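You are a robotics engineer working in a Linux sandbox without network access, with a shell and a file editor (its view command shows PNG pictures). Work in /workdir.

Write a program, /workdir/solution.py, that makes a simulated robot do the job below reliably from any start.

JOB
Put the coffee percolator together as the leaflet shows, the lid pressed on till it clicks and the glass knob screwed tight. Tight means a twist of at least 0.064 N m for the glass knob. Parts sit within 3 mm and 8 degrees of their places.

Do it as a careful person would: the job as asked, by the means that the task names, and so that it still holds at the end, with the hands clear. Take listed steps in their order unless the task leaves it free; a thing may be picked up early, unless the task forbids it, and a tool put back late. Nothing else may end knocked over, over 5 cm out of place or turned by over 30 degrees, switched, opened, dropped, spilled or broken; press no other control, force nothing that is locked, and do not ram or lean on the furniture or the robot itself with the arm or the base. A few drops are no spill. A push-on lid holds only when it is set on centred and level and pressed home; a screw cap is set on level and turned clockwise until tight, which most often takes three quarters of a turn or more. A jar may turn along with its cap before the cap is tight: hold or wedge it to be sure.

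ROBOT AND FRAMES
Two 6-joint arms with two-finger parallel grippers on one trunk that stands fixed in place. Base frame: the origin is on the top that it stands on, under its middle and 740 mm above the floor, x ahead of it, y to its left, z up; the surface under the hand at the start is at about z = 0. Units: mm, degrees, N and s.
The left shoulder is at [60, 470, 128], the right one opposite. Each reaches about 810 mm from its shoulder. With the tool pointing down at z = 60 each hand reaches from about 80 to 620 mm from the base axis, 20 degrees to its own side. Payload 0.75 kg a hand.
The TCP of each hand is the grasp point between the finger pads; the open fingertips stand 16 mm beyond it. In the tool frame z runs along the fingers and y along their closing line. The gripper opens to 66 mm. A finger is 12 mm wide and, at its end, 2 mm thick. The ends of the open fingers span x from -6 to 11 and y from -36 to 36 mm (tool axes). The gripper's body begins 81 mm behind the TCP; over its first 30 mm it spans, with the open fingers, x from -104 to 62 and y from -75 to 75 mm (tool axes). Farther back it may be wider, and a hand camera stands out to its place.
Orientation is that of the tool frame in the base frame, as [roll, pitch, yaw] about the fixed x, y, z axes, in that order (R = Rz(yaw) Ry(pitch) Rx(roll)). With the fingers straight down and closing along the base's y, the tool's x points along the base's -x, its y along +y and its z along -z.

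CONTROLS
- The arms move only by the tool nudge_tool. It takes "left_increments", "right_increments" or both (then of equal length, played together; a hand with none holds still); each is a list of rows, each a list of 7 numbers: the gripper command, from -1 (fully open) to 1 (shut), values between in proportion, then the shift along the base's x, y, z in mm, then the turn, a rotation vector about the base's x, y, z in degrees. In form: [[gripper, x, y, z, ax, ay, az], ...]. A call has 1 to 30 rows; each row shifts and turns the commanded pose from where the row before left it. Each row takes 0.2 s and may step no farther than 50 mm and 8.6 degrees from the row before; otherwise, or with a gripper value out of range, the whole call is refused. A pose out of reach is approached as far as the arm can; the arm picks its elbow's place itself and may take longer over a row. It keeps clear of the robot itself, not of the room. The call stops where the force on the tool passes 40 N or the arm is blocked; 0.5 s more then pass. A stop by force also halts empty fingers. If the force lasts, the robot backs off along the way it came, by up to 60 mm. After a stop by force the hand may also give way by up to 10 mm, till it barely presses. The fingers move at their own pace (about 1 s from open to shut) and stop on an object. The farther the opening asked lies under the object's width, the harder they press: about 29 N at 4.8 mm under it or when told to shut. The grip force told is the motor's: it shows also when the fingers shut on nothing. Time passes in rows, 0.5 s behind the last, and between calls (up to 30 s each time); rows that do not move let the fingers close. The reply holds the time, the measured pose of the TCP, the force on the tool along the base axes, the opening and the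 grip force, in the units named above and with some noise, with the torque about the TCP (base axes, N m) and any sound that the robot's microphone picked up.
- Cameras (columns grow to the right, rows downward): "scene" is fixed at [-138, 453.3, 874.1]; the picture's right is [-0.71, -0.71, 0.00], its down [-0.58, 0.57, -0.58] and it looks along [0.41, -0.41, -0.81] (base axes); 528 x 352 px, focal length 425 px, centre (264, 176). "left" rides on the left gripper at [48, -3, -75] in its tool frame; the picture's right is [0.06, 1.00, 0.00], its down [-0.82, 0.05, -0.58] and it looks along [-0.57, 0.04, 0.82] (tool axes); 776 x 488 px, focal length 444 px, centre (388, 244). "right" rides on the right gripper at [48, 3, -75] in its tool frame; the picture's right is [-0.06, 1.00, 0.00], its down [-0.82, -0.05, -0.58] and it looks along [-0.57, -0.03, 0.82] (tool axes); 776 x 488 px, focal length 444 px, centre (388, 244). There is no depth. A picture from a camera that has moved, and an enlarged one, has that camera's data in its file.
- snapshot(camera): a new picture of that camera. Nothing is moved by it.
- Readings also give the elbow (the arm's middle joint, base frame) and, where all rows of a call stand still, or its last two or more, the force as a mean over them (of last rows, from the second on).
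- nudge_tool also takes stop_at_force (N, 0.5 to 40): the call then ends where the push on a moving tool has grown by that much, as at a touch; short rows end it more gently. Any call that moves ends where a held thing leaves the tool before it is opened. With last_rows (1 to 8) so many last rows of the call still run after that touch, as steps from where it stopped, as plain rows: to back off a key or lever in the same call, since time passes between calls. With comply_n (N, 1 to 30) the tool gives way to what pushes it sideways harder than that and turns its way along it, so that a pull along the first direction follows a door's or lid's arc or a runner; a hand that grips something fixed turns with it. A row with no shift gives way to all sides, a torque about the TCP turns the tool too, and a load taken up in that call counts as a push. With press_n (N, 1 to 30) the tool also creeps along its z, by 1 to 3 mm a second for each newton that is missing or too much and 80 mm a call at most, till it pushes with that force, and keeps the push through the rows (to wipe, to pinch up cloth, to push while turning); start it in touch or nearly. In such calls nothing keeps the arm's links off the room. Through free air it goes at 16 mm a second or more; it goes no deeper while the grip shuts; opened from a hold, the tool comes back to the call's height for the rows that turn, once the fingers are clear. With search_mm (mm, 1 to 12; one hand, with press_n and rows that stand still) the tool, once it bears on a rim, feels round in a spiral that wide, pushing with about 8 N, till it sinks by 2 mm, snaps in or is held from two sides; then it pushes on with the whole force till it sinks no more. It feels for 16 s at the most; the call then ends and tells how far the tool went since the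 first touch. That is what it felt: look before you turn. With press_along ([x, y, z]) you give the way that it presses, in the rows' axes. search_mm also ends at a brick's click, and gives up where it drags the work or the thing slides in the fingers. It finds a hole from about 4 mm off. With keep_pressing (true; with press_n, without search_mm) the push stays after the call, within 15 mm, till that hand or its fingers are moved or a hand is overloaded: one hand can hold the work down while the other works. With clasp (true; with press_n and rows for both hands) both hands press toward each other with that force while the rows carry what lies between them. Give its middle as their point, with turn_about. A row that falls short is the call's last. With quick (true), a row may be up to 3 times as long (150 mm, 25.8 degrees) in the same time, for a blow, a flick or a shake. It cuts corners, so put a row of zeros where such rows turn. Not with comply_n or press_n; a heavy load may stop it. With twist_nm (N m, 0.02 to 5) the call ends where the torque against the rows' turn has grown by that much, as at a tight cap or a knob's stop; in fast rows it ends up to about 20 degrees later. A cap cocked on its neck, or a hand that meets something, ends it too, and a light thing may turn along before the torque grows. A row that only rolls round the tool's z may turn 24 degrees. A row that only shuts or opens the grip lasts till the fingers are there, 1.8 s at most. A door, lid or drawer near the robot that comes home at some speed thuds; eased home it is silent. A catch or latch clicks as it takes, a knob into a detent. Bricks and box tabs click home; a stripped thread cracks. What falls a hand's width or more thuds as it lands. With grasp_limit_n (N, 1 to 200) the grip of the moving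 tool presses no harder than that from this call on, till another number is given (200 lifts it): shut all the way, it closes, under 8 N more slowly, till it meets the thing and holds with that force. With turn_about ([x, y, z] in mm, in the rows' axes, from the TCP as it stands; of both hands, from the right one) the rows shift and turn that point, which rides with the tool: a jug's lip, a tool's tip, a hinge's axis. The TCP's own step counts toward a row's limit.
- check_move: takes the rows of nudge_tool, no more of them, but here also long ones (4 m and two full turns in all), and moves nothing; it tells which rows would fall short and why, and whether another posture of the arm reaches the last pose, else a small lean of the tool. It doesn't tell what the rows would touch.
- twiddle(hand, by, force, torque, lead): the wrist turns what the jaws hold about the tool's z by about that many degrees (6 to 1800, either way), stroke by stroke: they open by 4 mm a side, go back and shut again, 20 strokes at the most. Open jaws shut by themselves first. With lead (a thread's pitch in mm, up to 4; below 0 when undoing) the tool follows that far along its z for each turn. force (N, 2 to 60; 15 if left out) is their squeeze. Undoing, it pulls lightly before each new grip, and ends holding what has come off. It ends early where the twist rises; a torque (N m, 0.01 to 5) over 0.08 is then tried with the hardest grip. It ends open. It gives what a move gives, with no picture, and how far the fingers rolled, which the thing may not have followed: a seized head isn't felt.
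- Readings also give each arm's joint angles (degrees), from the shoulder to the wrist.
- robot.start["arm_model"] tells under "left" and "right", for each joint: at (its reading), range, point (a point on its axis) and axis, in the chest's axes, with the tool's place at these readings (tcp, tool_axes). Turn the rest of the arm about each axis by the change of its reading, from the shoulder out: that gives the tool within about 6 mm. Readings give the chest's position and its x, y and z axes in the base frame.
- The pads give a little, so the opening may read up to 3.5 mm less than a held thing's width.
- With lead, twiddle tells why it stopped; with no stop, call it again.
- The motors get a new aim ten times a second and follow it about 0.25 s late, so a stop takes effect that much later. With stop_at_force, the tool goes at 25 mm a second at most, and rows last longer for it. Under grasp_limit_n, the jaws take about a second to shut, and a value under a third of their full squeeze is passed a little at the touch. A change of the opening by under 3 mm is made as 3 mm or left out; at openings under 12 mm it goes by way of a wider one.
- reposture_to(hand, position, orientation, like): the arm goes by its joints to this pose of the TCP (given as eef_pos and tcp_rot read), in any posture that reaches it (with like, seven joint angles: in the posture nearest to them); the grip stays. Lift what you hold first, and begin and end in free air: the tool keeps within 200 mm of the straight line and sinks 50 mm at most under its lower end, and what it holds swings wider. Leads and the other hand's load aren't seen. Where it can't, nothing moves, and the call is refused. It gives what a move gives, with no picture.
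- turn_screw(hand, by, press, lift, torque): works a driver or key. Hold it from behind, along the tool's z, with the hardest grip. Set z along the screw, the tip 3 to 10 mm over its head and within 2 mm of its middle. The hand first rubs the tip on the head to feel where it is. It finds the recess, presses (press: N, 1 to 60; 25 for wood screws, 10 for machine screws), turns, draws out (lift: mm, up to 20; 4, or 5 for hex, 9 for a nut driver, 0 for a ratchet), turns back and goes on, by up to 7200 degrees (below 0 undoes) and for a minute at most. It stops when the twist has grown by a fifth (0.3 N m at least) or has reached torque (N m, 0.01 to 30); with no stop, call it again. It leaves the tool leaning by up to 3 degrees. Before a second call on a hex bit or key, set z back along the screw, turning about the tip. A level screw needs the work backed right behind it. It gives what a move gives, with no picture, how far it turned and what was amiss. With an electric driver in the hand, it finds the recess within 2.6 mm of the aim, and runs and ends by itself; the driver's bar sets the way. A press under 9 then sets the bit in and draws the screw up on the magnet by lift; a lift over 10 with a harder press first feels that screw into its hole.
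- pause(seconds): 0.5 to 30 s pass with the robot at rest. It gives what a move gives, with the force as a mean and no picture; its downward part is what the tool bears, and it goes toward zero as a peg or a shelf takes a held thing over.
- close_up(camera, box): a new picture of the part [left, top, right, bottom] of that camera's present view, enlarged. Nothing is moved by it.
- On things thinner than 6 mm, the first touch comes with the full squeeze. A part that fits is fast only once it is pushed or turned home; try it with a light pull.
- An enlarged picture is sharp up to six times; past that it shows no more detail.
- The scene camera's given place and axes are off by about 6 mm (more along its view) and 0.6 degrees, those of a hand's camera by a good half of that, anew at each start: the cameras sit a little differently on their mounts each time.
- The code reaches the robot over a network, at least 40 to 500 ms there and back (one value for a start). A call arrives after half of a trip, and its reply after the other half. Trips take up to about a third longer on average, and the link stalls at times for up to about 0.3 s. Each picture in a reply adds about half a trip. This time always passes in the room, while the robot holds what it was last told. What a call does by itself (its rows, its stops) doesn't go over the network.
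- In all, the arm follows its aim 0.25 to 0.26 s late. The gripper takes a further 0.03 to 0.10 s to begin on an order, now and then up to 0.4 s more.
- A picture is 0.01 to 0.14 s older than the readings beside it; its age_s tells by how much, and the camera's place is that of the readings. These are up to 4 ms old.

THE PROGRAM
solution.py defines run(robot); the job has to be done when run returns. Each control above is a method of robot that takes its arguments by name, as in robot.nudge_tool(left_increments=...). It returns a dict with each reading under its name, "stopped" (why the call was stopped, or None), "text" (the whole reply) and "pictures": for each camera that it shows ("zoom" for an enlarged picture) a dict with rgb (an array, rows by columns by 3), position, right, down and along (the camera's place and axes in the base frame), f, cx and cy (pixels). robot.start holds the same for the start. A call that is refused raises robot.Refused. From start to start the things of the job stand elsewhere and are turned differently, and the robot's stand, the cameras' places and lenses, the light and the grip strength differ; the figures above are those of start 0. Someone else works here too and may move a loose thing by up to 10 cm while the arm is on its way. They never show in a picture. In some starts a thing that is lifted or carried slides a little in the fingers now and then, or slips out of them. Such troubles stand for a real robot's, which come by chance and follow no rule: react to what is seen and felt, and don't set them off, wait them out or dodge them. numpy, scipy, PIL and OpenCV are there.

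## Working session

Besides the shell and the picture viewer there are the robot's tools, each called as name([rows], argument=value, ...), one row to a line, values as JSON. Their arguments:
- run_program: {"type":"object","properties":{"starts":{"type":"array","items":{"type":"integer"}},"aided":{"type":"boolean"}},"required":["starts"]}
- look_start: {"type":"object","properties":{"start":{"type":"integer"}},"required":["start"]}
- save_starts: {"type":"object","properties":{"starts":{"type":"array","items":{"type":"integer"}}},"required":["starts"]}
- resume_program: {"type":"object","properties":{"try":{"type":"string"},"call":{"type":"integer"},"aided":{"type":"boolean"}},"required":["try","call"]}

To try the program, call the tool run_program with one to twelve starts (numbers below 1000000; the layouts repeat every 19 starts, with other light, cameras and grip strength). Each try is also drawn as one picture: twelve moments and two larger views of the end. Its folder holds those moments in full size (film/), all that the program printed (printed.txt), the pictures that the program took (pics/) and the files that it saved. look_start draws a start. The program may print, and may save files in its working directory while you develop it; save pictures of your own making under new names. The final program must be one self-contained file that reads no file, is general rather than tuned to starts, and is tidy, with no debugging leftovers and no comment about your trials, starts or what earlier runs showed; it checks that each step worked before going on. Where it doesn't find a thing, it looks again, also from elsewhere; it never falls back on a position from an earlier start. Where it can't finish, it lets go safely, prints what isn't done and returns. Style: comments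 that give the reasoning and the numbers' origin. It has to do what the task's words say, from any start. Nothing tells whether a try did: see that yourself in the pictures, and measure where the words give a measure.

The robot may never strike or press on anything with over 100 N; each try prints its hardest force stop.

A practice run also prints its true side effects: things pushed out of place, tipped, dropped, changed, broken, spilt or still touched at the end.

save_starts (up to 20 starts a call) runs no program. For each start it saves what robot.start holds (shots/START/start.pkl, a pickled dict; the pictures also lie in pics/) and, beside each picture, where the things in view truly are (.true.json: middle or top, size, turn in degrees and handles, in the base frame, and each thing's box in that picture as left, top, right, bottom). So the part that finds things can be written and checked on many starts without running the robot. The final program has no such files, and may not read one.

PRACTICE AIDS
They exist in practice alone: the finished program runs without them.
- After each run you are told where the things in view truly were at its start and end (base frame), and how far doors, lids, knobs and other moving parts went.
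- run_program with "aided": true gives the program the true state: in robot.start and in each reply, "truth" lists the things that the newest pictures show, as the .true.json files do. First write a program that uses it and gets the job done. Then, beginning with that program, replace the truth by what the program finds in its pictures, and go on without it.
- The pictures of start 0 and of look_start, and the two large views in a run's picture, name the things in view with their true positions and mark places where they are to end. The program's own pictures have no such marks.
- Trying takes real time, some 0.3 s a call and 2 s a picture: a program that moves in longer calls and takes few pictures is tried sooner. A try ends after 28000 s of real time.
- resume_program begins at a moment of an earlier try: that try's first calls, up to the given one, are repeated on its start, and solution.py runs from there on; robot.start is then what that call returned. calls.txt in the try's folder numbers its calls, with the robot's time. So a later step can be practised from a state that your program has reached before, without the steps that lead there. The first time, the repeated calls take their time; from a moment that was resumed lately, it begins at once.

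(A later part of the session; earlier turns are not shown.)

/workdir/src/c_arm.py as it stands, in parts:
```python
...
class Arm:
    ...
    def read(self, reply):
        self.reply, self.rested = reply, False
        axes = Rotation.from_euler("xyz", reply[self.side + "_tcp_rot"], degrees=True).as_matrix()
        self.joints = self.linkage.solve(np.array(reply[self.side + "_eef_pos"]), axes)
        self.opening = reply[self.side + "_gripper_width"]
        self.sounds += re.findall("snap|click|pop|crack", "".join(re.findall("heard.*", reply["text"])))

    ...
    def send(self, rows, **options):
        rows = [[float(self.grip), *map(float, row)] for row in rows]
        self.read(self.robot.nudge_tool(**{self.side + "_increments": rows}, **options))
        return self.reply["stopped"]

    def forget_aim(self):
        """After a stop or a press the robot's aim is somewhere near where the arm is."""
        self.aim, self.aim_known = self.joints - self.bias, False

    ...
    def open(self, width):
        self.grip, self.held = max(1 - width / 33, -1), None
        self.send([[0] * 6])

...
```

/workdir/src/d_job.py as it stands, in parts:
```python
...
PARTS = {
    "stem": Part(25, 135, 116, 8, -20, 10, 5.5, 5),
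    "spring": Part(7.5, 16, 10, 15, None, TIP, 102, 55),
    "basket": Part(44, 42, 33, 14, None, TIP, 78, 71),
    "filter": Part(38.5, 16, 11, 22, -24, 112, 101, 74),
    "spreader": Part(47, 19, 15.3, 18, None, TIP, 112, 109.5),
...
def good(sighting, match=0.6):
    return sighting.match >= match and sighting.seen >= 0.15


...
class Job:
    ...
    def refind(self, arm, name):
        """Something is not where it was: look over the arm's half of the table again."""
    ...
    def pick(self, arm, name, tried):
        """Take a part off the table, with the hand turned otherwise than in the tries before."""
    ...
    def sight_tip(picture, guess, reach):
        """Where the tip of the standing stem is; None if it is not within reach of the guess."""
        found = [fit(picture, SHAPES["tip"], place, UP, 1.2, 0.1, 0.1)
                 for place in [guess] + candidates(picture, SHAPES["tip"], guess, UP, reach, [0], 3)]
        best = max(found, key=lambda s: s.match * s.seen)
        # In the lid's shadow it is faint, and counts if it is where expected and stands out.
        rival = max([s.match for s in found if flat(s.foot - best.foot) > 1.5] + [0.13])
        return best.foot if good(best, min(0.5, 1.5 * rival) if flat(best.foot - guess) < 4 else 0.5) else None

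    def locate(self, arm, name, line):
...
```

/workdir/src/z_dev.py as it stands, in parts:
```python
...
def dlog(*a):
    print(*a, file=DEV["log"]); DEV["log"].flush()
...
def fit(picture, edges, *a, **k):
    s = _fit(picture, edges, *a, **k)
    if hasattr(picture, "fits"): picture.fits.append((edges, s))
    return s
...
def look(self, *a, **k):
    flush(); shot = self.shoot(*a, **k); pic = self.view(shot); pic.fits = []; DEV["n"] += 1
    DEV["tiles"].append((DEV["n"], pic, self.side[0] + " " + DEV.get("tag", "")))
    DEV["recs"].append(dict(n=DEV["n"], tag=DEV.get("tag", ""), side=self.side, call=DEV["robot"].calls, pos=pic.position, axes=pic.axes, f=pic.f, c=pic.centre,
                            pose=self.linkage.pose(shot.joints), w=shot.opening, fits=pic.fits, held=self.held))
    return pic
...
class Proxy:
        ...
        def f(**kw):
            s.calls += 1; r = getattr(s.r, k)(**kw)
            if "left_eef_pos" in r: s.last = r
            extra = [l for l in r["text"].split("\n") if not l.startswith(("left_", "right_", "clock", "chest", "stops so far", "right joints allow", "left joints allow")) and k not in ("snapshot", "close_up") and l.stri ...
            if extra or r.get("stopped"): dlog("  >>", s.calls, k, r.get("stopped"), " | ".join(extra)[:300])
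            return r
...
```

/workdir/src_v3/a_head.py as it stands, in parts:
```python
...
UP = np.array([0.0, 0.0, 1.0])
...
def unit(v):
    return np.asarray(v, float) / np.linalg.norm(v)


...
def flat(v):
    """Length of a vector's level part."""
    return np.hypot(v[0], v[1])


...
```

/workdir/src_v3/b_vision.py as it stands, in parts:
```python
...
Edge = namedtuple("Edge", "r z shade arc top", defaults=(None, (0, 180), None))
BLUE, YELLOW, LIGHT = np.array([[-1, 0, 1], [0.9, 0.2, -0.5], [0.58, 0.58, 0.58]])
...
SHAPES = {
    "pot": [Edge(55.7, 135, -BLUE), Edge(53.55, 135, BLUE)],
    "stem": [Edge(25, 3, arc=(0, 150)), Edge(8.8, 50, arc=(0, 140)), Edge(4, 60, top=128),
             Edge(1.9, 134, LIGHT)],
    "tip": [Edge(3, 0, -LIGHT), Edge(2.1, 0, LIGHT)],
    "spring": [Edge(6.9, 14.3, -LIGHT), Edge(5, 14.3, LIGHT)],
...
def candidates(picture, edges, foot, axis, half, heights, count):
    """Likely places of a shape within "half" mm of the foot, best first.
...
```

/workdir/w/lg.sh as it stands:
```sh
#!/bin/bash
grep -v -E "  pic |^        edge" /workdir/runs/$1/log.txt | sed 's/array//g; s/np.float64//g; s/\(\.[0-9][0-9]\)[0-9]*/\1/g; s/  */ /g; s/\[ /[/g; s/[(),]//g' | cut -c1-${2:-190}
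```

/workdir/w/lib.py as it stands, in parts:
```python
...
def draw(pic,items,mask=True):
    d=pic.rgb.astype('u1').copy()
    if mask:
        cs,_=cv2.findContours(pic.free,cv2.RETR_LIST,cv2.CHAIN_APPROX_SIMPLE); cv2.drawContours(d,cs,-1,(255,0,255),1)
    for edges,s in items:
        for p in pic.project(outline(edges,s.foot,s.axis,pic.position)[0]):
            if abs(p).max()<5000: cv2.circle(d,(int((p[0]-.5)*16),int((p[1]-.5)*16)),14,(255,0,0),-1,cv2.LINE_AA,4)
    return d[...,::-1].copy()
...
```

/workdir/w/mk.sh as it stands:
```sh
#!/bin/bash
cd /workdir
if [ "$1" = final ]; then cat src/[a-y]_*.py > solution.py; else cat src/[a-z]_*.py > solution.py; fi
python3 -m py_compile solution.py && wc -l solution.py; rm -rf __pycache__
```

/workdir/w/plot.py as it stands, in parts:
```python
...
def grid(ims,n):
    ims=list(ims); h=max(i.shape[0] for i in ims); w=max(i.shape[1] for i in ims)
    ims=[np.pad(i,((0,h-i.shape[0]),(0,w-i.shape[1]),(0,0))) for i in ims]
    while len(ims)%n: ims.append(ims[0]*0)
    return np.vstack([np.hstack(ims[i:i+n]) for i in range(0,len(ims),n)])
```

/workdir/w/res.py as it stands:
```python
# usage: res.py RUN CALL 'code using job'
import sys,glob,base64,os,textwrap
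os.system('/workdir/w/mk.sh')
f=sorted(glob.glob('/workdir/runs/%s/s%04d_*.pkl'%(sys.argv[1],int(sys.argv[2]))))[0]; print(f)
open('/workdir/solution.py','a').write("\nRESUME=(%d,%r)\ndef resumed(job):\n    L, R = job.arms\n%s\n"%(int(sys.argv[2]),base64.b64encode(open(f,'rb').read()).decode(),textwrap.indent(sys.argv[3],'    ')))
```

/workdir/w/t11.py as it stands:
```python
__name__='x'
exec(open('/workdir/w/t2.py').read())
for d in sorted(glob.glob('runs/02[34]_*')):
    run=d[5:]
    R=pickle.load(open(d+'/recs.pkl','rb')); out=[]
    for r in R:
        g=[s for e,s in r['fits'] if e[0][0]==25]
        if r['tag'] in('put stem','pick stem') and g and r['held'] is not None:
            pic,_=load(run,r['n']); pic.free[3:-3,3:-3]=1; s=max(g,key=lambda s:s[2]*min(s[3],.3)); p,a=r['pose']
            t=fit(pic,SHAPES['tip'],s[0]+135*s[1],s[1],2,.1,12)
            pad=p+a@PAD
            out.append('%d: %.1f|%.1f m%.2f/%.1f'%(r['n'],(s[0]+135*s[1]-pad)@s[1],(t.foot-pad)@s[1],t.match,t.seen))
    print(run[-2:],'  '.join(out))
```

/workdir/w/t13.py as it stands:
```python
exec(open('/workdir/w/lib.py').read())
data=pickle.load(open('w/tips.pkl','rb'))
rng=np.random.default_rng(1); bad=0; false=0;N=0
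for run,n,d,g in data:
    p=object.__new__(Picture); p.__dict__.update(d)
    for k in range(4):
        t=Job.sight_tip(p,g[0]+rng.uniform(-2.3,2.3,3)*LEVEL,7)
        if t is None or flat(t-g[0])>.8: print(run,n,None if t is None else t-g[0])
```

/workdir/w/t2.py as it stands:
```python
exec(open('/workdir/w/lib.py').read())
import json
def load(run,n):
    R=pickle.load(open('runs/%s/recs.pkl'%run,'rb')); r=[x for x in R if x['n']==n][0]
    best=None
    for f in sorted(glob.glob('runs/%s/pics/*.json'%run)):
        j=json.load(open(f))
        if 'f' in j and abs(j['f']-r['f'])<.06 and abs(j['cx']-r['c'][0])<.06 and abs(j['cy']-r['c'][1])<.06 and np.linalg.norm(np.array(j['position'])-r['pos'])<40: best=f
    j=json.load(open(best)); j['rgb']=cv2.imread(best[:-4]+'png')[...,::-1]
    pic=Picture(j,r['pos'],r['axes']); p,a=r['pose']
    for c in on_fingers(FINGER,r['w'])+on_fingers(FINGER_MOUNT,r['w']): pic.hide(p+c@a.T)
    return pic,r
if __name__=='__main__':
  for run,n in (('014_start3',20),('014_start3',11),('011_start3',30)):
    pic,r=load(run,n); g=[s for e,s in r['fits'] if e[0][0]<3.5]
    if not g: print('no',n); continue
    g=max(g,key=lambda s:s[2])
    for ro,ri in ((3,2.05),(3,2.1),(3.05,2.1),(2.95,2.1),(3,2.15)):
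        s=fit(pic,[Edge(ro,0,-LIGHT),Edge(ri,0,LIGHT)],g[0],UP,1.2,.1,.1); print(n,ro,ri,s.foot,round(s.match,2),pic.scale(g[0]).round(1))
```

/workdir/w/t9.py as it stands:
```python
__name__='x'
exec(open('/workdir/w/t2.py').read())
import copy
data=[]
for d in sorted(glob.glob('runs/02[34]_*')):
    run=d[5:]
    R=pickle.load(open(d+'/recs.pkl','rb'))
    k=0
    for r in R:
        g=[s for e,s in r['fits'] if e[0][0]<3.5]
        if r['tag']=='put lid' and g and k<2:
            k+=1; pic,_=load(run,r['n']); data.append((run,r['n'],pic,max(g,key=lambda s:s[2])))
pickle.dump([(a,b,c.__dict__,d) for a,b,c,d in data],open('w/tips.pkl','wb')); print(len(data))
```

```bash
cd /workdir; for r in 39 37; do w/lg.sh 025_start$r 130 | grep -B4 -A3 -E "^!! put" | head -24; grep -B1 "^!! put" runs/025_start$r/log.txt | grep pic; done; w/lg.sh 025_start46 200 | grep -A12 "== pick stem" | head -14; ls runs/025_start46/pics | sed -n 50,70p | tr '\n' ' '
```

```text
 sight spring [162.46 126.23 5. ] [-1.08 -1.03 -0. ] [-0. 0.] 0.96 pad [159.98 131.52 46.24] w 65.9
 sight spring [164.89 123.81 5. ] [2.43 -2.42 -0. ] [-0. 0.] 0.91 pad [162.62 126.24 15.93] w 28.8
== put spring call 159 t 346.9 199.0 cpu 48
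 sight spring [227.01 -34.22 151.87] [2.52 -4.68 -0.02] [-0.02 -0.03] 0.86 pad [224.84 -30.32 163.69] w 13.1
!! put spring the place for the spring is not where it was
== recover spring call 165 t 354.2 199.0 cpu 48
 pot [224.57 -29.09 1.38] tip [0.37 -0.04 140. ]
== put spring call 171 t 361.2 375.0 cpu 49
 sight lid [356.78 -266.54 6.97] [0.88 -1.41 0.07] [-0.28 -0.33] 0.98 pad [355.57 -268.84 65.8 ] w 65.3
 sight lid [356.94 -266.95 7. ] [0.16 -0.41 0.04] [-0.24 -0.24] 0.98 pad [357.18 -266.11 33.09] w 62.4
== put lid call 360 t 709.4 745.5 cpu 58
 sight lid [260.97 -55.87 150.27] [0.01 0.15 -0.16] [-0.16 0.2 ] 0.78 pad [261.01 -55.38 175.71] w 34.9
!! put lid the place for the lid is not where it was
== recover lid call 367 t 709.4 755.2 cpu 58
 pot [261.33 -56.1 0.36] tip [0.39 -0.88 140. ]
== put lid call 373 t 776.8 762.0 cpu 58
 sight lid [262.31 -55.4  153.21] [-0.01 -0.02 -0.01] [0.91 0.63] 0.77 pad [262.82 -54.7 178.66] w 34.9
!! put lid the place for the lid is not where it was
== recover lid call 379 t 776.8 784.6 cpu 59
 pot [261.26 -56.01 0.66] tip [0.38 -0.84 140. ]
== set_down lid call 385 t 806.0 791.3 cpu 59
== pick stem call 77 t 104.0 202.6 cpu 46
 heading 165 35.47
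 sight stem [387.79 163.37 5.62] [-1.89 0.86 -0.18] [0.18 0.12] 0.82 pad [390.01 164.02 184.38] w 66.1
 heading 165 40.45
 sight stem [387.86 163.1  5. ] [0.07 -0.26 -0.63] [0.09 0. ] 0.68 pad [388.08 165.32 165.07] w 66.1
 sight stem [388.01 162.96 5.21] [0.15 -0.14 0.22] [0.09 0.07] 0.71 pad [387.71 164.37 121.55] w 33.9
 >> 98 nudge_tool stopped in row 5 left hand: the held thing left the tool; the commanded pose is now the measured one stopped in row 5 left hand: the held thing left the tool; the commanded pose is n
!! pick stem the left arm was stopped: stopped in row 5 left hand: the held thing left the tool; the commanded pose is now the measured one
== recover stem call 98 t 249.9 202.6 cpu 47
== refind stem call 101 t 254.2 202.6 cpu 47
votes pot [[309.0 -43.0 -0.0] 1.46 3]
votes stem []
== refind stem call 134 t 326.3 202.6 cpu 51
099_zoom.png 106_zoom.json 106_zoom.png 111_zoom.json 111_zoom.png 115_zoom.json 115_zoom.png 129_left.json 129_left.png 134_left.json 134_left.png 137_left.json 137_left.png 141_left.json 141_left.png 145_left.json 145_left.png 149_left.json 149_left.png 152_left.json 152_left.png 
```

View /workdir/runs/025_start46/film.png

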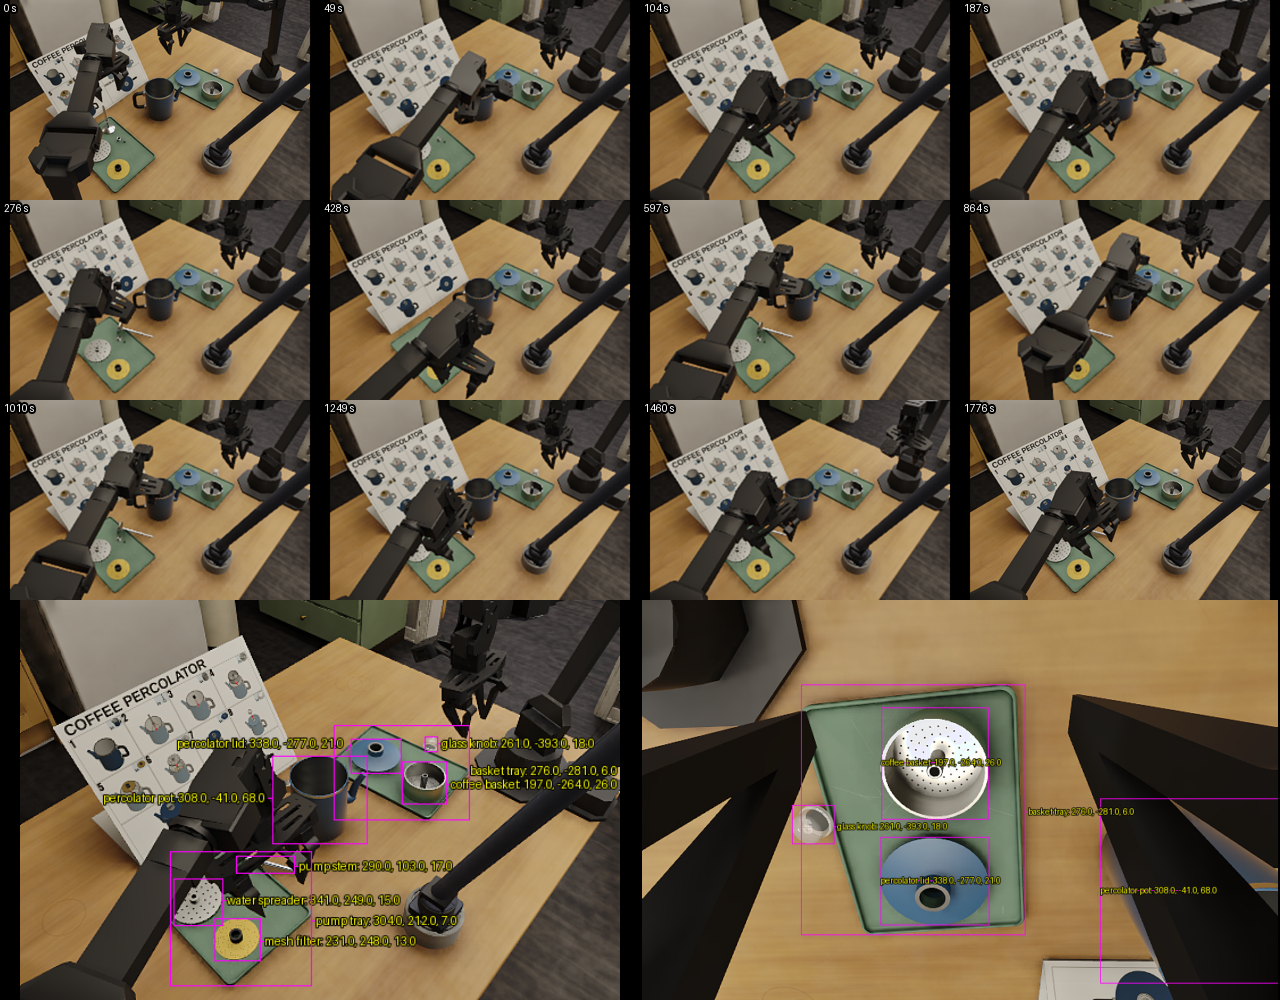

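```bash
cd /workdir && grep -B2 "^!! put" runs/025_start37/log.txt | grep pic;  python3 - <<'EOF'
import cv2,sys,glob,re
sys.path.insert(0,'w')
from plot import grid
L=open('runs/025_start37/log.txt').read().split('\n')
ns=[int(L[i-1].split()[1]) for i,l in enumerate(L) if l.startswith('!! put')]
ims=[cv2.imread('runs/025_start37/d%03d.jpg'%n) for n in ns]
fs=sorted(glob.glob('runs/025_start46/pics/*_left.png')); print(len(fs))
ims+=[cv2.imread(f) for f in fs if 128<int(f.split('/')[-1].split('_')[0])<170][:7]
cv2.imwrite('w/a.png',grid([cv2.resize(i,None,fx=2/3,fy=2/3,interpolation=cv2.INTER_AREA) for i in ims],3))
EOF
```

```text
119
```

View /workdir/w/a.png

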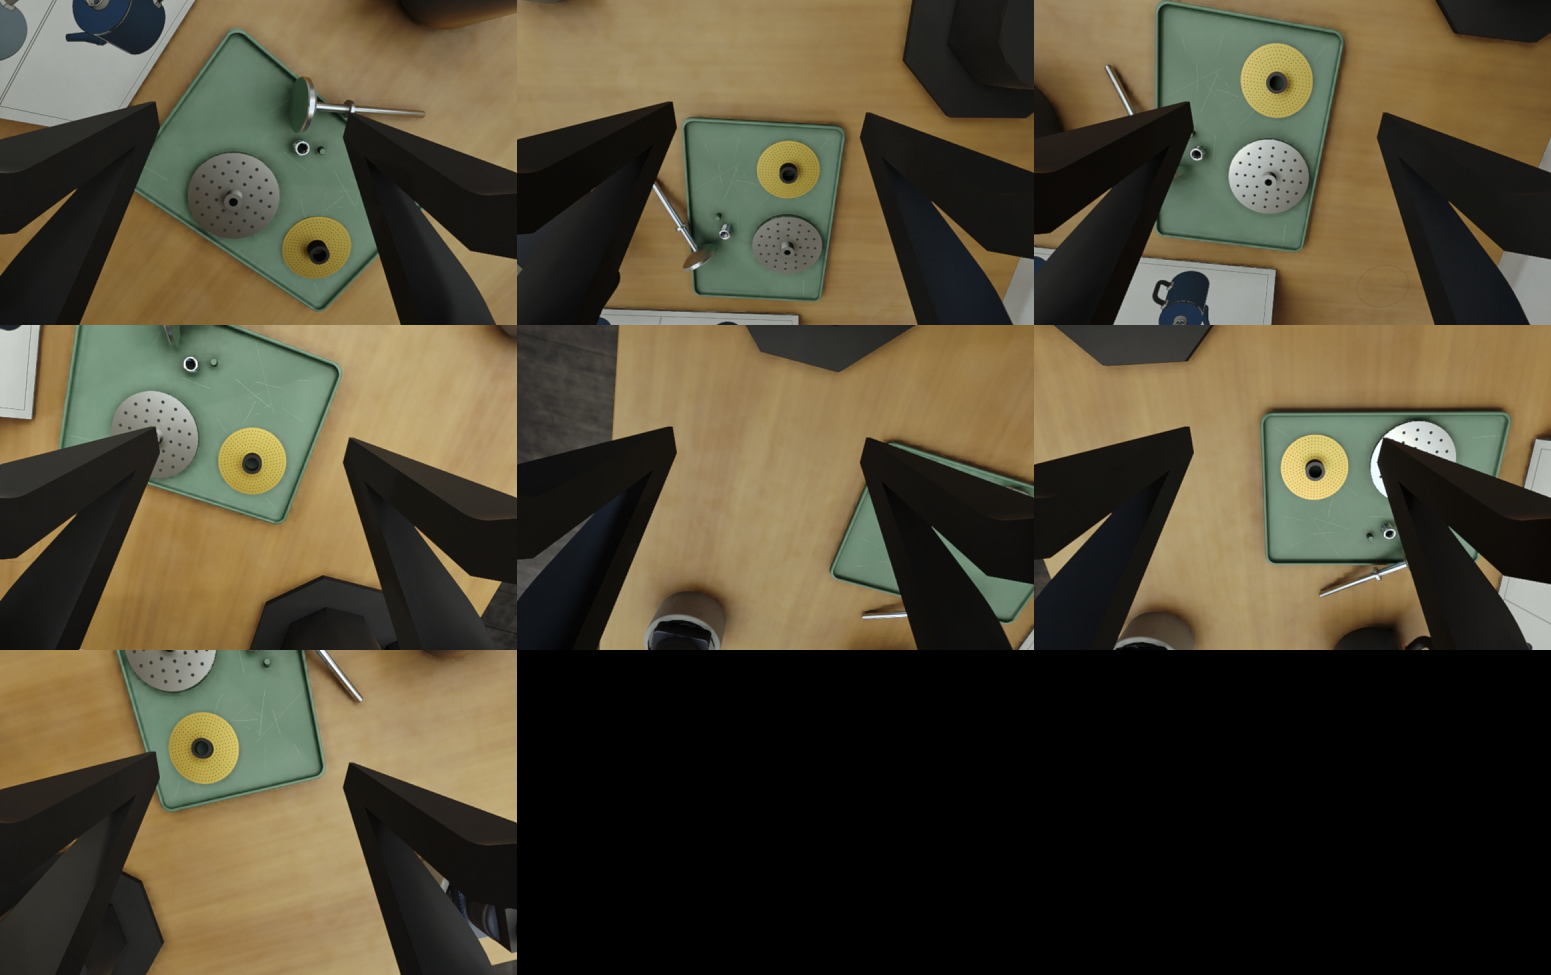

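```bash
cd /workdir && grep -B1 -E "^!! +put" runs/025_start37/log.txt | grep pic; cat > w/t14.py <<'EOF'
__name__='x'
exec(open('/workdir/w/t2.py').read())
L=open('runs/025_start37/log.txt').read().split('\n')
ns=[int(L[i-1].split()[1]) for i,l in enumerate(L) if l.startswith('!!  put')]
R=pickle.load(open('runs/025_start37/recs.pkl','rb'))
for r in R:
    if r['n'] in ns: print([(s[0].round(1),round(s[2],2)) for e,s in r['fits']])
cv2.imwrite('w/a.png',grid([cv2.imread('runs/025_start37/d%03d.jpg'%n) for n in ns],2))
EOF
python3 w/t14.py
```

```text
      pic 61 r put lid 0.31/1.00
      pic 64 r put lid 0.35/1.00
[(array([262.5, -58.5, 140. ]), np.float64(0.31)), (array([262.5, -58.4, 140. ]), np.float64(0.31)), (array([262.8, -56.4, 140. ]), np.float64(0.24)), (array([261.1, -52. , 140. ]), np.float64(0.14))]
[(array([262.5, -58.4, 140. ]), np.float64(0.32)), (array([262.6, -58.7, 140. ]), np.float64(0.35)), (array([262.8, -56.9, 140. ]), np.float64(0.26)), (array([261.3, -52. , 140. ]), np.float64(0.13))]
```

View /workdir/w/a.png

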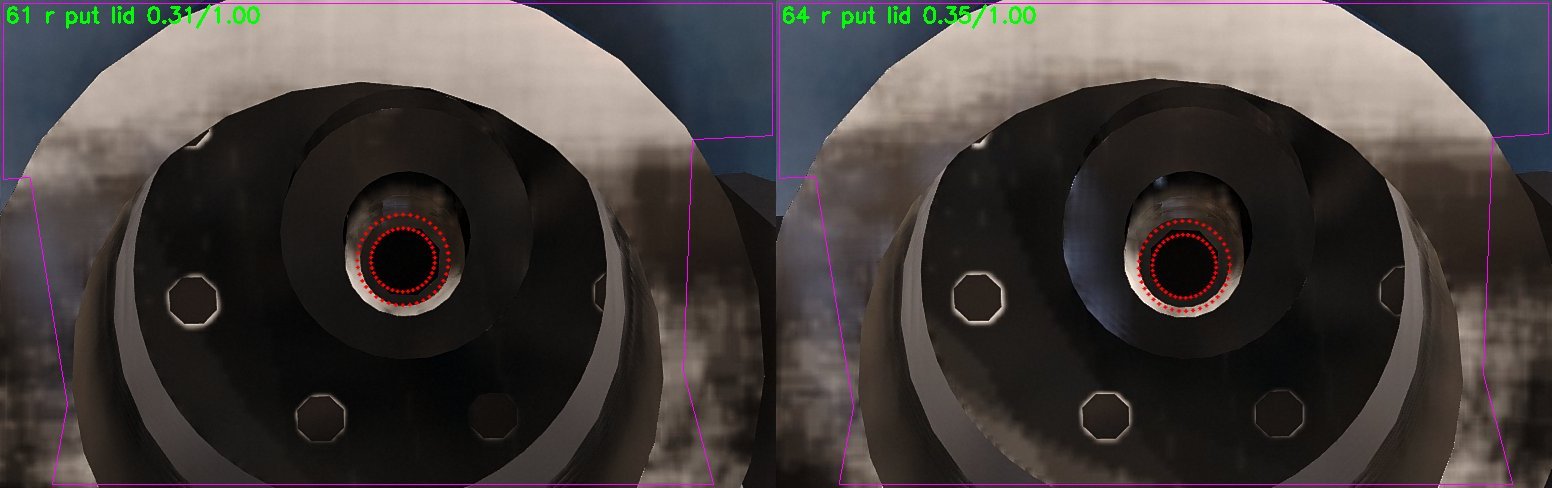

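```bash
cd /workdir && sed -i "s/runs\/02\[34\]_\*/runs\/02[345]_*/" w/t9.py && python3 w/t9.py && cat > w/t10.py <<'EOF'
exec(open('/workdir/w/lib.py').read())
data=pickle.load(open('w/tips.pkl','rb'))
def mk(d,fn):
    p=object.__new__(Picture); p.__dict__.update(d); p.rgb=fn(d['rgb']).astype('f4'); return p
T=SHAPES['tip']; U=[Edge(3,0),Edge(2.1,0,LIGHT)]
V={'plain':(lambda x:x,T),'uns':(lambda x:x,U),'uns2':(lambda x:2*x,U),'sqrt':(lambda x:20*np.sqrt(x+5),U),'uns3':(lambda x:3*x,U)}
S={k:[] for k in V}
for run,n,d,g in data:
    row=[]
    for k,(fn,sh) in V.items():
        p=mk(d,fn); f=[fit(p,sh,pl,UP,1.2,.1,.1) for pl in candidates(p,T,g[0]+[2,-2,0],UP,7,[0],4)]
        f.sort(key=lambda s:-s.match*s.seen); o=[s.match for s in f if flat(s.foot-g[0])>1.5]
        row.append('%.2f %.1f (%.2f)'%(f[0].match,flat(f[0].foot-g[0]),max(o+[0]))); S[k].append((f[0].match,max(o+[0])))
    if g[2]<.53: print(run[-6:],n,' | '.join(row))
for k in S: a=np.array(S[k]); print(k,np.sort(a[:,0])[:4],np.sort(a[:,1])[-4:])
EOF
python3 w/t10.py
```

```text
58
tart33 63 0.38 0.0 (0.13) | 0.52 0.2 (0.19) | 0.59 0.2 (0.45) | 0.58 0.2 (0.38) | 0.66 0.1 (0.00)
tart33 66 0.43 0.0 (0.21) | 0.59 0.2 (0.27) | 0.65 0.2 (0.41) | 0.63 0.2 (0.40) | 0.66 0.2 (0.50)
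tart34 63 0.53 0.0 (0.26) | 0.73 0.1 (0.32) | 0.62 0.2 (0.46) | 0.67 0.2 (0.37) | 0.66 0.2 (0.58)
tart37 67 0.35 0.0 (0.19) | 0.61 0.2 (0.20) | 0.65 0.2 (0.27) | 0.63 0.2 (0.24) | 0.67 0.2 (0.37)
tart37 70 0.42 0.0 (0.15) | 0.59 0.2 (0.17) | 0.63 0.2 (0.29) | 0.64 0.2 (0.24) | 0.66 0.2 (0.41)
tart38 64 0.48 0.0 (0.17) | 0.71 0.1 (0.24) | 0.71 0.1 (0.35) | 0.73 0.1 (0.37) | 0.71 0.1 (0.46)
tart38 67 0.50 0.0 (0.18) | 0.72 0.1 (0.29) | 0.70 0.1 (0.42) | 0.73 0.1 (0.40) | 0.73 0.1 (0.51)
tart39 61 0.30 0.7 (0.17) | 0.57 0.3 (0.24) | 0.66 0.3 (0.38) | 0.66 0.3 (0.40) | 0.72 0.3 (0.44)
tart39 64 0.33 0.0 (0.15) | 0.54 1.0 (0.20) | 0.63 1.0 (0.45) | 0.64 1.0 (0.42) | 0.65 1.0 (0.55)
tart37 61 0.31 0.0 (0.28) | 0.57 0.2 (0.25) | 0.60 0.2 (0.40) | 0.63 0.2 (0.45) | 0.62 0.2 (0.49)
tart37 64 0.34 0.0 (0.27) | 0.61 0.3 (0.28) | 0.63 0.3 (0.36) | 0.64 0.3 (0.49) | 0.64 0.3 (0.34)
tart39 57 0.27 0.1 (0.17) | 0.51 1.0 (0.20) | 0.61 1.0 (0.41) | 0.67 1.0 (0.47) | 0.67 0.9 (0.56)
tart39 59 0.51 0.0 (0.18) | 0.66 0.1 (0.25) | 0.70 0.1 (0.41) | 0.72 0.1 (0.44) | 0.69 0.1 (0.50)
tart48 62 0.50 0.0 (0.18) | 0.72 0.0 (0.23) | 0.74 0.0 (0.40) | 0.80 0.0 (0.44) | 0.75 0.0 (0.48)
tart49 53 0.49 0.0 (0.17) | 0.63 0.2 (0.20) | 0.66 0.1 (0.33) | 0.68 0.2 (0.41) | 0.69 0.1 (0.39)
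plain [0.27 0.3  0.31 0.33] [0.29 0.31 0.32 0.33]
uns [0.51 0.52 0.54 0.57] [0.37 0.38 0.38 0.39]
uns2 [0.59 0.6  0.61 0.62] [0.56 0.56 0.57 0.62]
sqrt [0.58 0.63 0.63 0.63] [0.56 0.56 0.59 0.59]
uns3 [0.62 0.64 0.65 0.66] [0.65 0.66 0.66 0.67]
```

```bash
cd /workdir && python3 - <<'EOF'
p='src/b_vision.py'; s=open(p).read()
def rep(a,b):
    global s
    assert s.count(a)==1,(s.count(a),a)
    s=s.replace(a,b)
rep('"tip": [Edge(3, 0, -LIGHT), Edge(2.1, 0, LIGHT)],','"tip": [Edge(3, 0), Edge(2.1, 0, LIGHT)],')
open(p,'w').write(s)
p='src/d_job.py'; s=open(p).read()
rep('''        # In the lid's shadow it is faint, and counts if it is where expected and stands out.
        rival = max([s.match for s in found if flat(s.foot - best.foot) > 1.5] + [0.13])
        return best.foot if good(best, min(0.5, 1.5 * rival) if flat(best.foot - guess) < 4 else 0.5) else None
''','''        # In the lid's shadow it is faint; less will do if it is just where it is expected.
        return best.foot if good(best, 0.4 if flat(best.foot - guess) < 4 else 0.5) else None
''')
open(p,'w').write(s)
EOF
python3 w/t13.py; python3 w/t11.py | sed -n '4,5p;8p;14p;18p'; grep -h "stem slid" runs/025_*/log.txt | awk '{print $NF}' | tr -d ']' | tr '\n' ' ' | cut -c1-600
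```

```text
024_start39 64 [0.96 0.04 0.  ]
024_start39 64 [0.96 0.04 0.  ]
024_start39 64 [0.96 0.04 0.  ]
024_start39 64 [0.96 0.04 0.  ]
025_start39 57 [-0.18  0.94  0.01]
025_start39 57 [-0.18  0.94  0.01]
025_start39 57 [-0.18  0.94  0.01]
025_start39 57 [-0.18  0.94  0.01]
27 4: 18.8|18.8 m0.98/1.0  5: 17.9|18.8 m0.95/1.0  7: 17.9|18.8 m0.96/1.0  9: 17.7|18.8 m0.96/1.0  11: 17.7|18.8 m0.94/1.0
28 4: 18.4|17.6 m0.69/1.0  5: 16.3|15.8 m0.96/1.0  7: 15.8|15.8 m0.96/1.0
31 4: 18.5|18.6 m0.97/1.0  5: 16.9|15.9 m1.00/1.0  13: 17.7|7.6 m1.00/1.0  15: 18.1|7.5 m1.00/1.0  17: 18.0|7.4 m1.00/1.0  19: 18.1|7.4 m1.00/1.0  31: 18.3|19.2 m0.97/1.0  32: 18.7|19.3 m0.95/1.0
37 4: 18.4|17.5 m0.88/1.0  5: 15.4|11.7 m0.94/1.0  7: 13.6|11.6 m0.87/1.0  9: 13.0|11.6 m0.91/1.0  11: 12.6|11.6 m0.90/1.0
41 4: 18.5|17.2 m0.65/1.0  5: 18.8|18.9 m0.97/1.0
-1.39 0.02 -0. 0.  -0.36 0.54 -0.54 0.02 -0.02 0.02 -1.17 -0.06 0.04  0.1 0.05 -0.03 -0.06 0.02 0.01 0.25 0.09 -1.25 -0.76 -0.13 0.12 0.02 -0.58 0.12 0.04 0.14 0.07 -0.09 0.03 0.1 0.06 0.06 -0.43 0.05 -0.61 -0.1 -0.43 
```

```bash
cd /workdir && python3 w/res.py 025_start46 98 'job.get_clear(L, "stem"); L.open(66)
c = np.array([295., 112, 15])
for aside, tilt, d in ((-110, -33, 0), (-20, -33, 0), (150, -33, 0)):
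    ax = tool_axes(L.linkage.outward(c) + aside, tilt)
    eye = c + 260 * UP
    g = eye + ax @ (PAD - L.mount[0])
    L.go(g, L.leaning(g, ax)); L.look(c, 75)
'
```

```text
1371 solution.py
/workdir/runs/025_start46/s0098_recover_stem.pkl
```

resume_program(try="025_start46", call=98)

```text
start 46: the program ran to its end; ended at 294 s after 15 calls; force stops 0; side effects: none; picture: runs/026_start46/film.png
truly, at the start (base frame, mm): percolator pot middle [308.0, -41.0, 68.0], turned 50.0 degrees; pump stem middle [387.0, 159.0, 73.0], turned -93.0 degrees; coil spring middle [317.0, 167.0, 13.0], turned -150.0 degrees; coffee basket middle [197.0, -264.0, 26.0], turned -169.0 degrees; mesh filter middle [231.0, 248.0, 13.0], turned -93.0 degrees; water spreader middle [341.0, 249.0, 15.0], turned -93.0 degrees; percolator lid middle [338.0, -277.0, 21.0], turned -86.0 degrees; glass knob middle [261.0, -393.0, 18.0], turned 7.0 degrees; pump tray middle [304.0, 212.0, 7.0], turned -93.0 degrees; basket tray middle [276.0, -281.0, 6.0], turned -86.0 degrees; percolator leaflet middle [568.0, 57.0, 133.0], turned -91.0 degrees
truly, at the end (base frame, mm): percolator pot middle [308.0, -41.0, 68.0], turned 50.0 degrees; pump stem middle [290.0, 103.0, 17.0], turned -48.0 degrees; coil spring middle [317.0, 167.0, 13.0], turned -150.0 degrees; coffee basket middle [197.0, -264.0, 26.0], turned -169.0 degrees; mesh filter middle [231.0, 248.0, 13.0], turned -93.0 degrees; water spreader middle [341.0, 249.0, 15.0], turned -93.0 degrees; percolator lid middle [338.0, -277.0, 21.0], turned -86.0 degrees; glass knob middle [261.0, -393.0, 18.0], turned 7.0 degrees; pump tray middle [304.0, 212.0, 7.0], turned -93.0 degrees; percolator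 leaflet middle [568.0, 57.0, 133.0], turned -91.0 degrees; basket tray middle [276.0, -281.0, 6.0], turned -86.0 degrees
```

```bash
cd /workdir && cat > w/t15.py <<'EOF'
__name__='x'
exec(open('/workdir/w/t2.py').read())
ims=[]
side=[Edge(25,0,arc=(0,100)),Edge(25,3,arc=(0,100)),Edge(8.8,50,arc=(0,110)),Edge(4,18,top=42),Edge(4,56,top=128),Edge(3,135,arc=(0,100))]
for n in (1,2,3):
    pic,r=load('026_start46',n)
    ax=unit([-.65,-.76,-.17]); s=fit(pic,side,np.array([290,107,17.])-67.5*ax,ax,8,8,5); print(s)
    ims.append(draw(pic,[(side,s)],False))
cv2.imwrite('w/a.png',grid(ims,2))
EOF
python3 w/t15.py
```

```text
Sighting(foot=array([341.93, 150.6 ,  28.04]), axis=array([-0.76, -0.65, -0.06]), match=np.float64(0.24438089756570766), seen=np.float64(1.0))
Sighting(foot=array([335.49, 157.21,  29.35]), axis=array([-0.68, -0.72, -0.12]), match=np.float64(0.27083538914691835), seen=np.float64(1.0))
Sighting(foot=array([331.35, 155.42,  31.72]), axis=array([-0.67, -0.74, -0.04]), match=np.float64(0.2762144110986036), seen=np.float64(1.0))
```

View /workdir/w/a.png

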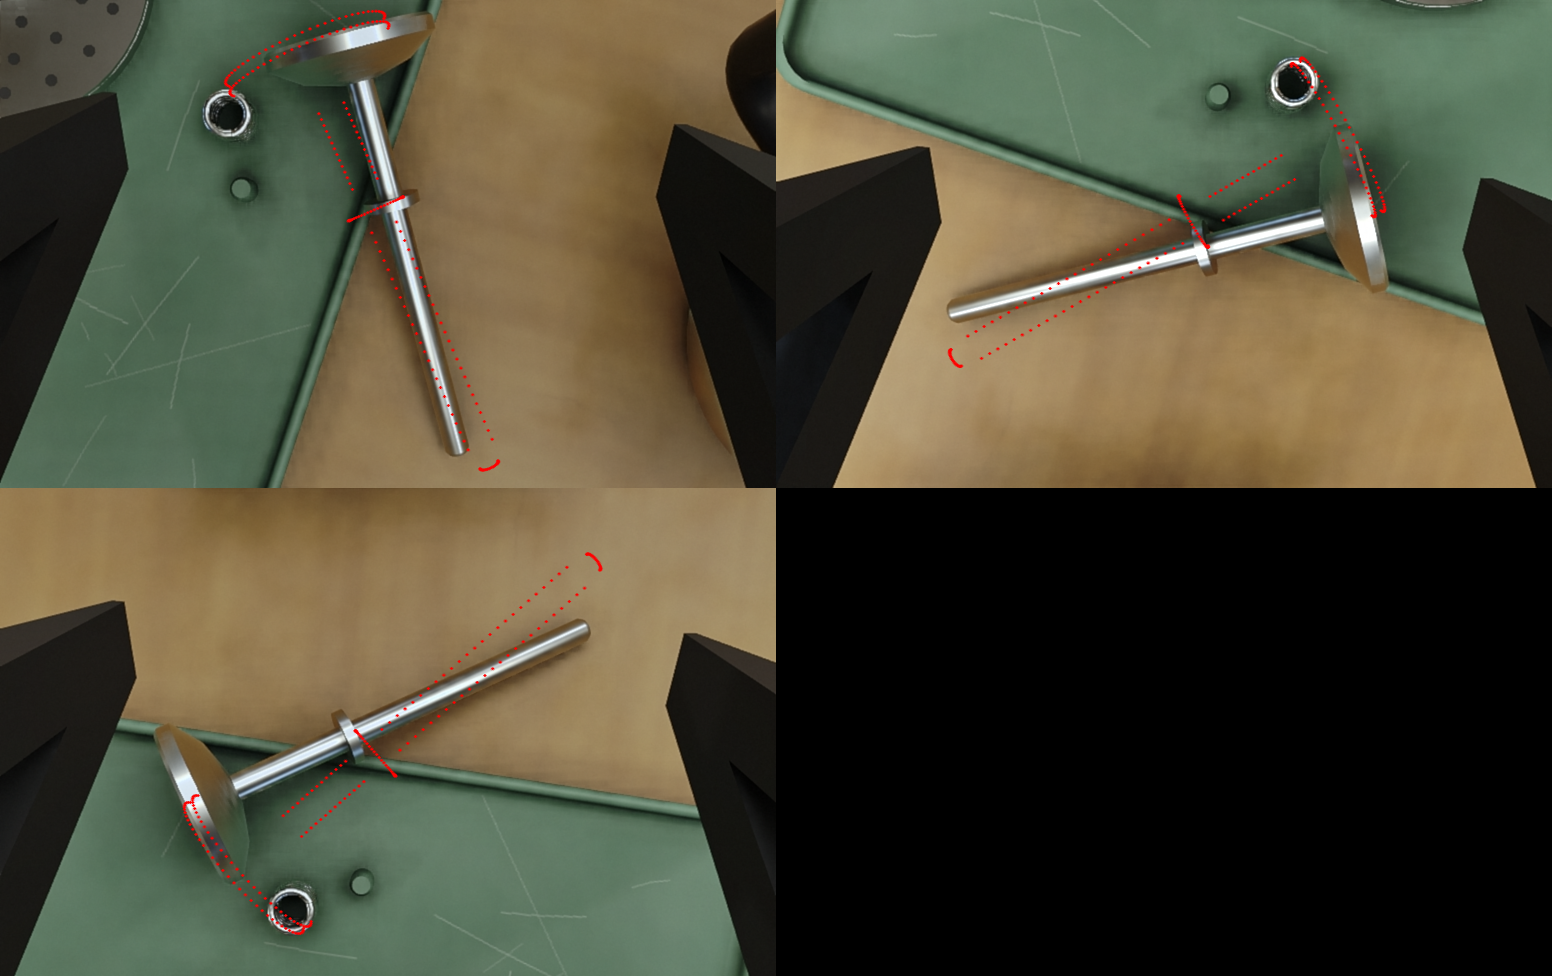

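```bash
cd /workdir && ls runs/025_start47/*.pkl | grep pick; cat > w/drop.txt <<'EOF'
for name, A in (("spring", L), ("knob", R)):
    for k in range(5):
        try:
            job.pick(A, name, [])
            A.grip = 1 - (PARTS[name].width + 3) / 33; A.held = None
            A.send([[3, 2, 8, 0, 0, 0]] * 3); A.forget_aim(); A.open(66)
            c = job.lying[name].foot
            A.look(c, 70)
            ok = job.refind(A, name); dlog("DROP", name, ok, job.lying[name].foot - c, job.lying[name].match)
            if not ok or job.lying[name].match < 0.6: break
        except Trouble as t:
            dlog("DROP trouble", t); break
EOF
python3 w/res.py 025_start47 $(ls runs/025_start47/s*pick_spring.pkl | head -1 | sed 's/.*\/s0*\([0-9]*\)_.*/\1/') "$(cat w/drop.txt)"
```

```text
runs/025_start47/s0077_pick_stem.pkl
runs/025_start47/s0124_pick_spring.pkl
runs/025_start47/s0170_pick_basket.pkl
runs/025_start47/s0212_pick_filter.pkl
runs/025_start47/s0251_pick_spreader.pkl
runs/025_start47/s0294_pick_lid.pkl
runs/025_start47/s0338_pick_knob.pkl
1371 solution.py
/workdir/runs/025_start47/s0124_pick_spring.pkl
```

resume_program(try="025_start47", call=124)

```text
start 47: the program ran to its end; ended at 1084 s after 458 calls; force stops 0; side effects: none; picture: runs/027_start47/film.png
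truly, at the start (base frame, mm): percolator pot middle [170.0, 14.0, 68.0], turned -102.0 degrees; pump stem middle [348.0, 209.0, 73.0], turned -86.0 degrees; coil spring middle [300.0, 182.0, 13.0], turned -19.0 degrees; coffee basket middle [169.0, -204.0, 26.0], turned -88.0 degrees; mesh filter middle [192.0, 209.0, 13.0], turned 90.0 degrees; water spreader middle [292.0, 293.0, 15.0], turned -86.0 degrees; percolator lid middle [305.0, -231.0, 21.0], turned -88.0 degrees; glass knob middle [204.0, -306.0, 21.0], turned -61.0 degrees; pump tray middle [260.0, 253.0, 7.0], turned -86.0 degrees; basket tray middle [243.0, -233.0, 6.0], turned -88.0 degrees; percolator leaflet middle [530.0, 35.0, 133.0], turned -86.0 degrees
truly, at the end (base frame, mm): percolator pot middle [170.0, 14.0, 68.0], turned -102.0 degrees; pump stem middle [170.0, 21.0, 72.0], turned -116.0 degrees; coffee basket middle [169.0, -203.0, 26.0], turned -88.0 degrees; mesh filter middle [192.0, 210.0, 13.0], turned 90.0 degrees; water spreader middle [292.0, 294.0, 15.0], turned -86.0 degrees; percolator lid middle [305.0, -231.0, 21.0], turned -88.0 degrees; glass knob middle [170.0, -264.0, 22.0], turned -176.0 degrees; basket tray middle [243.0, -233.0, 6.0], turned -88.0 degrees; pump tray middle [260.0, 253.0, 7.0], turned -86.0 degrees
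```

```bash
cd /workdir && w/lg.sh 027_start47 120 | grep -E "DROP|votes (knob|spring)"; python3 - <<'EOF'
import cv2,sys,re
sys.path.insert(0,'w')
from plot import grid
L=open('runs/027_start47/log.txt').read().split('\n')
ns=[int(l.split()[1]) for l in L if re.match(r' +pic \d+ [lr] *$',l)]
print(ns)
ims=[cv2.imread('runs/027_start47/d%03d.jpg'%n) for n in ns]
cv2.imwrite('w/a.png',grid([cv2.resize(i,None,fx=.5,fy=.5,interpolation=cv2.INTER_AREA) for i in ims],4))
EOF
```

```text
votes spring [[298.0 182.0 5.0] 5.73 6 [167.0 -246.0 5.0] 0.4 1 [490.0 139.0 5.0] 0.15 1]
DROP spring True [5.47 -2.09 0.01] 5.72
votes spring [[294.0 176.0 5.0] 6.86 7 [469.0 -78.0 5.0] 0.15 1]
DROP spring True [-4.12 -6.23 -0.01] 6.86
votes spring [[301.0 179.0 5.0] 5.54 6]
DROP spring True [7.67 3.19 -0.02] 5.54
votes spring [[291.0 194.0 5.0] 5.67 6 [167.0 -245.0 5.0] 0.24 1]
DROP spring True [-10.21 15.11 -0.01] 5.66
votes spring [[166.0 -245.0 5.0] 0.4 1]
DROP spring True [-127.38 -440.66 0.01] 0.40
votes knob [[206.0 -296.0 5.0] 4.55 6]
DROP knob True [2.53 5.75 0.62] 4.54
votes knob [[210.0 -293.0 5.0] 3.57 5]
DROP knob True [1.76 2.24 0.63] 3.57
votes knob [[164.0 -267.0 6.0] 0.58 3]
DROP knob True [-47.53 23.79 1.84] 0.57
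[4, 8, 12, 16, 20, 24, 28, 32]
```

View /workdir/w/a.png

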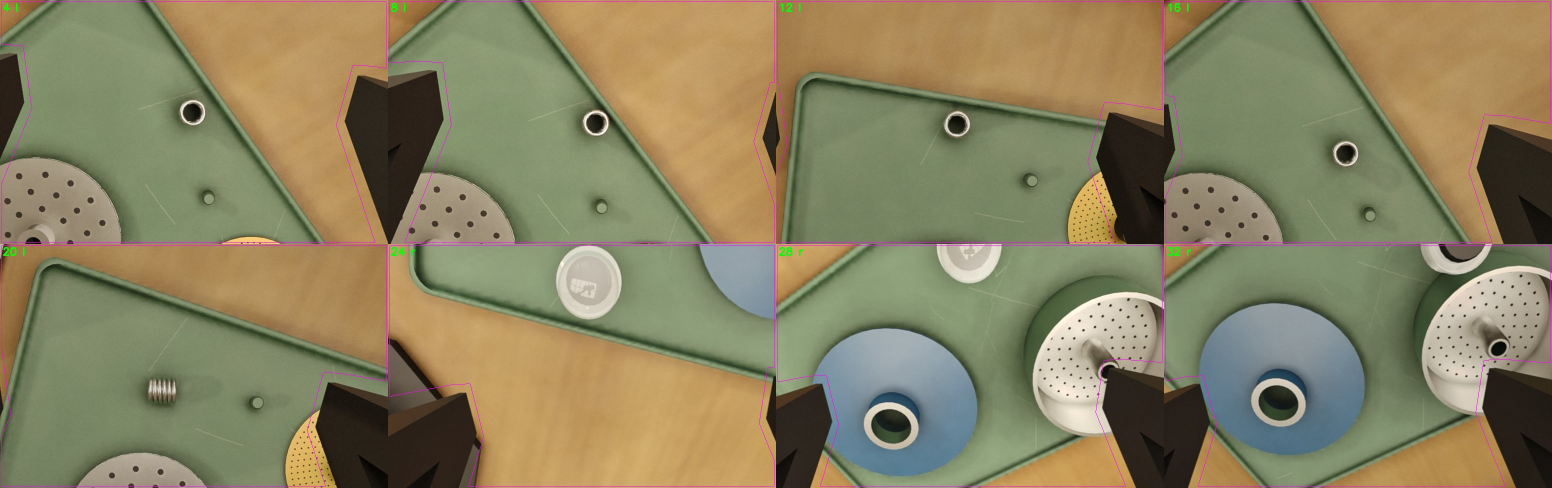

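```bash
cd /workdir && python3 - <<'EOF'
import cv2,sys,glob,json,numpy as np
sys.path.insert(0,'w')
from plot import grid
fs=sorted(glob.glob('runs/027_start47/pics/*_right.png'),key=lambda f:int(f.split('/')[-1].split('_')[0]))[-10:]
ims=[]
for f in fs:
    j=json.load(open(f[:-3]+'json')); d=np.array([170,-264,22.])-j['position']
    u=j['cx']+j['f']*(d@j['right'])/(d@j['along']); v=j['cy']+j['f']*(d@j['down'])/(d@j['along'])
    i=cv2.imread(f); ims.append(cv2.resize(cv2.getRectSubPix(i,(130,130),(u,v)),None,fx=2.3,fy=2.3,interpolation=cv2.INTER_CUBIC))
cv2.imwrite('w/a.png',grid(ims,5))
EOF
```

```text
(no output)
```

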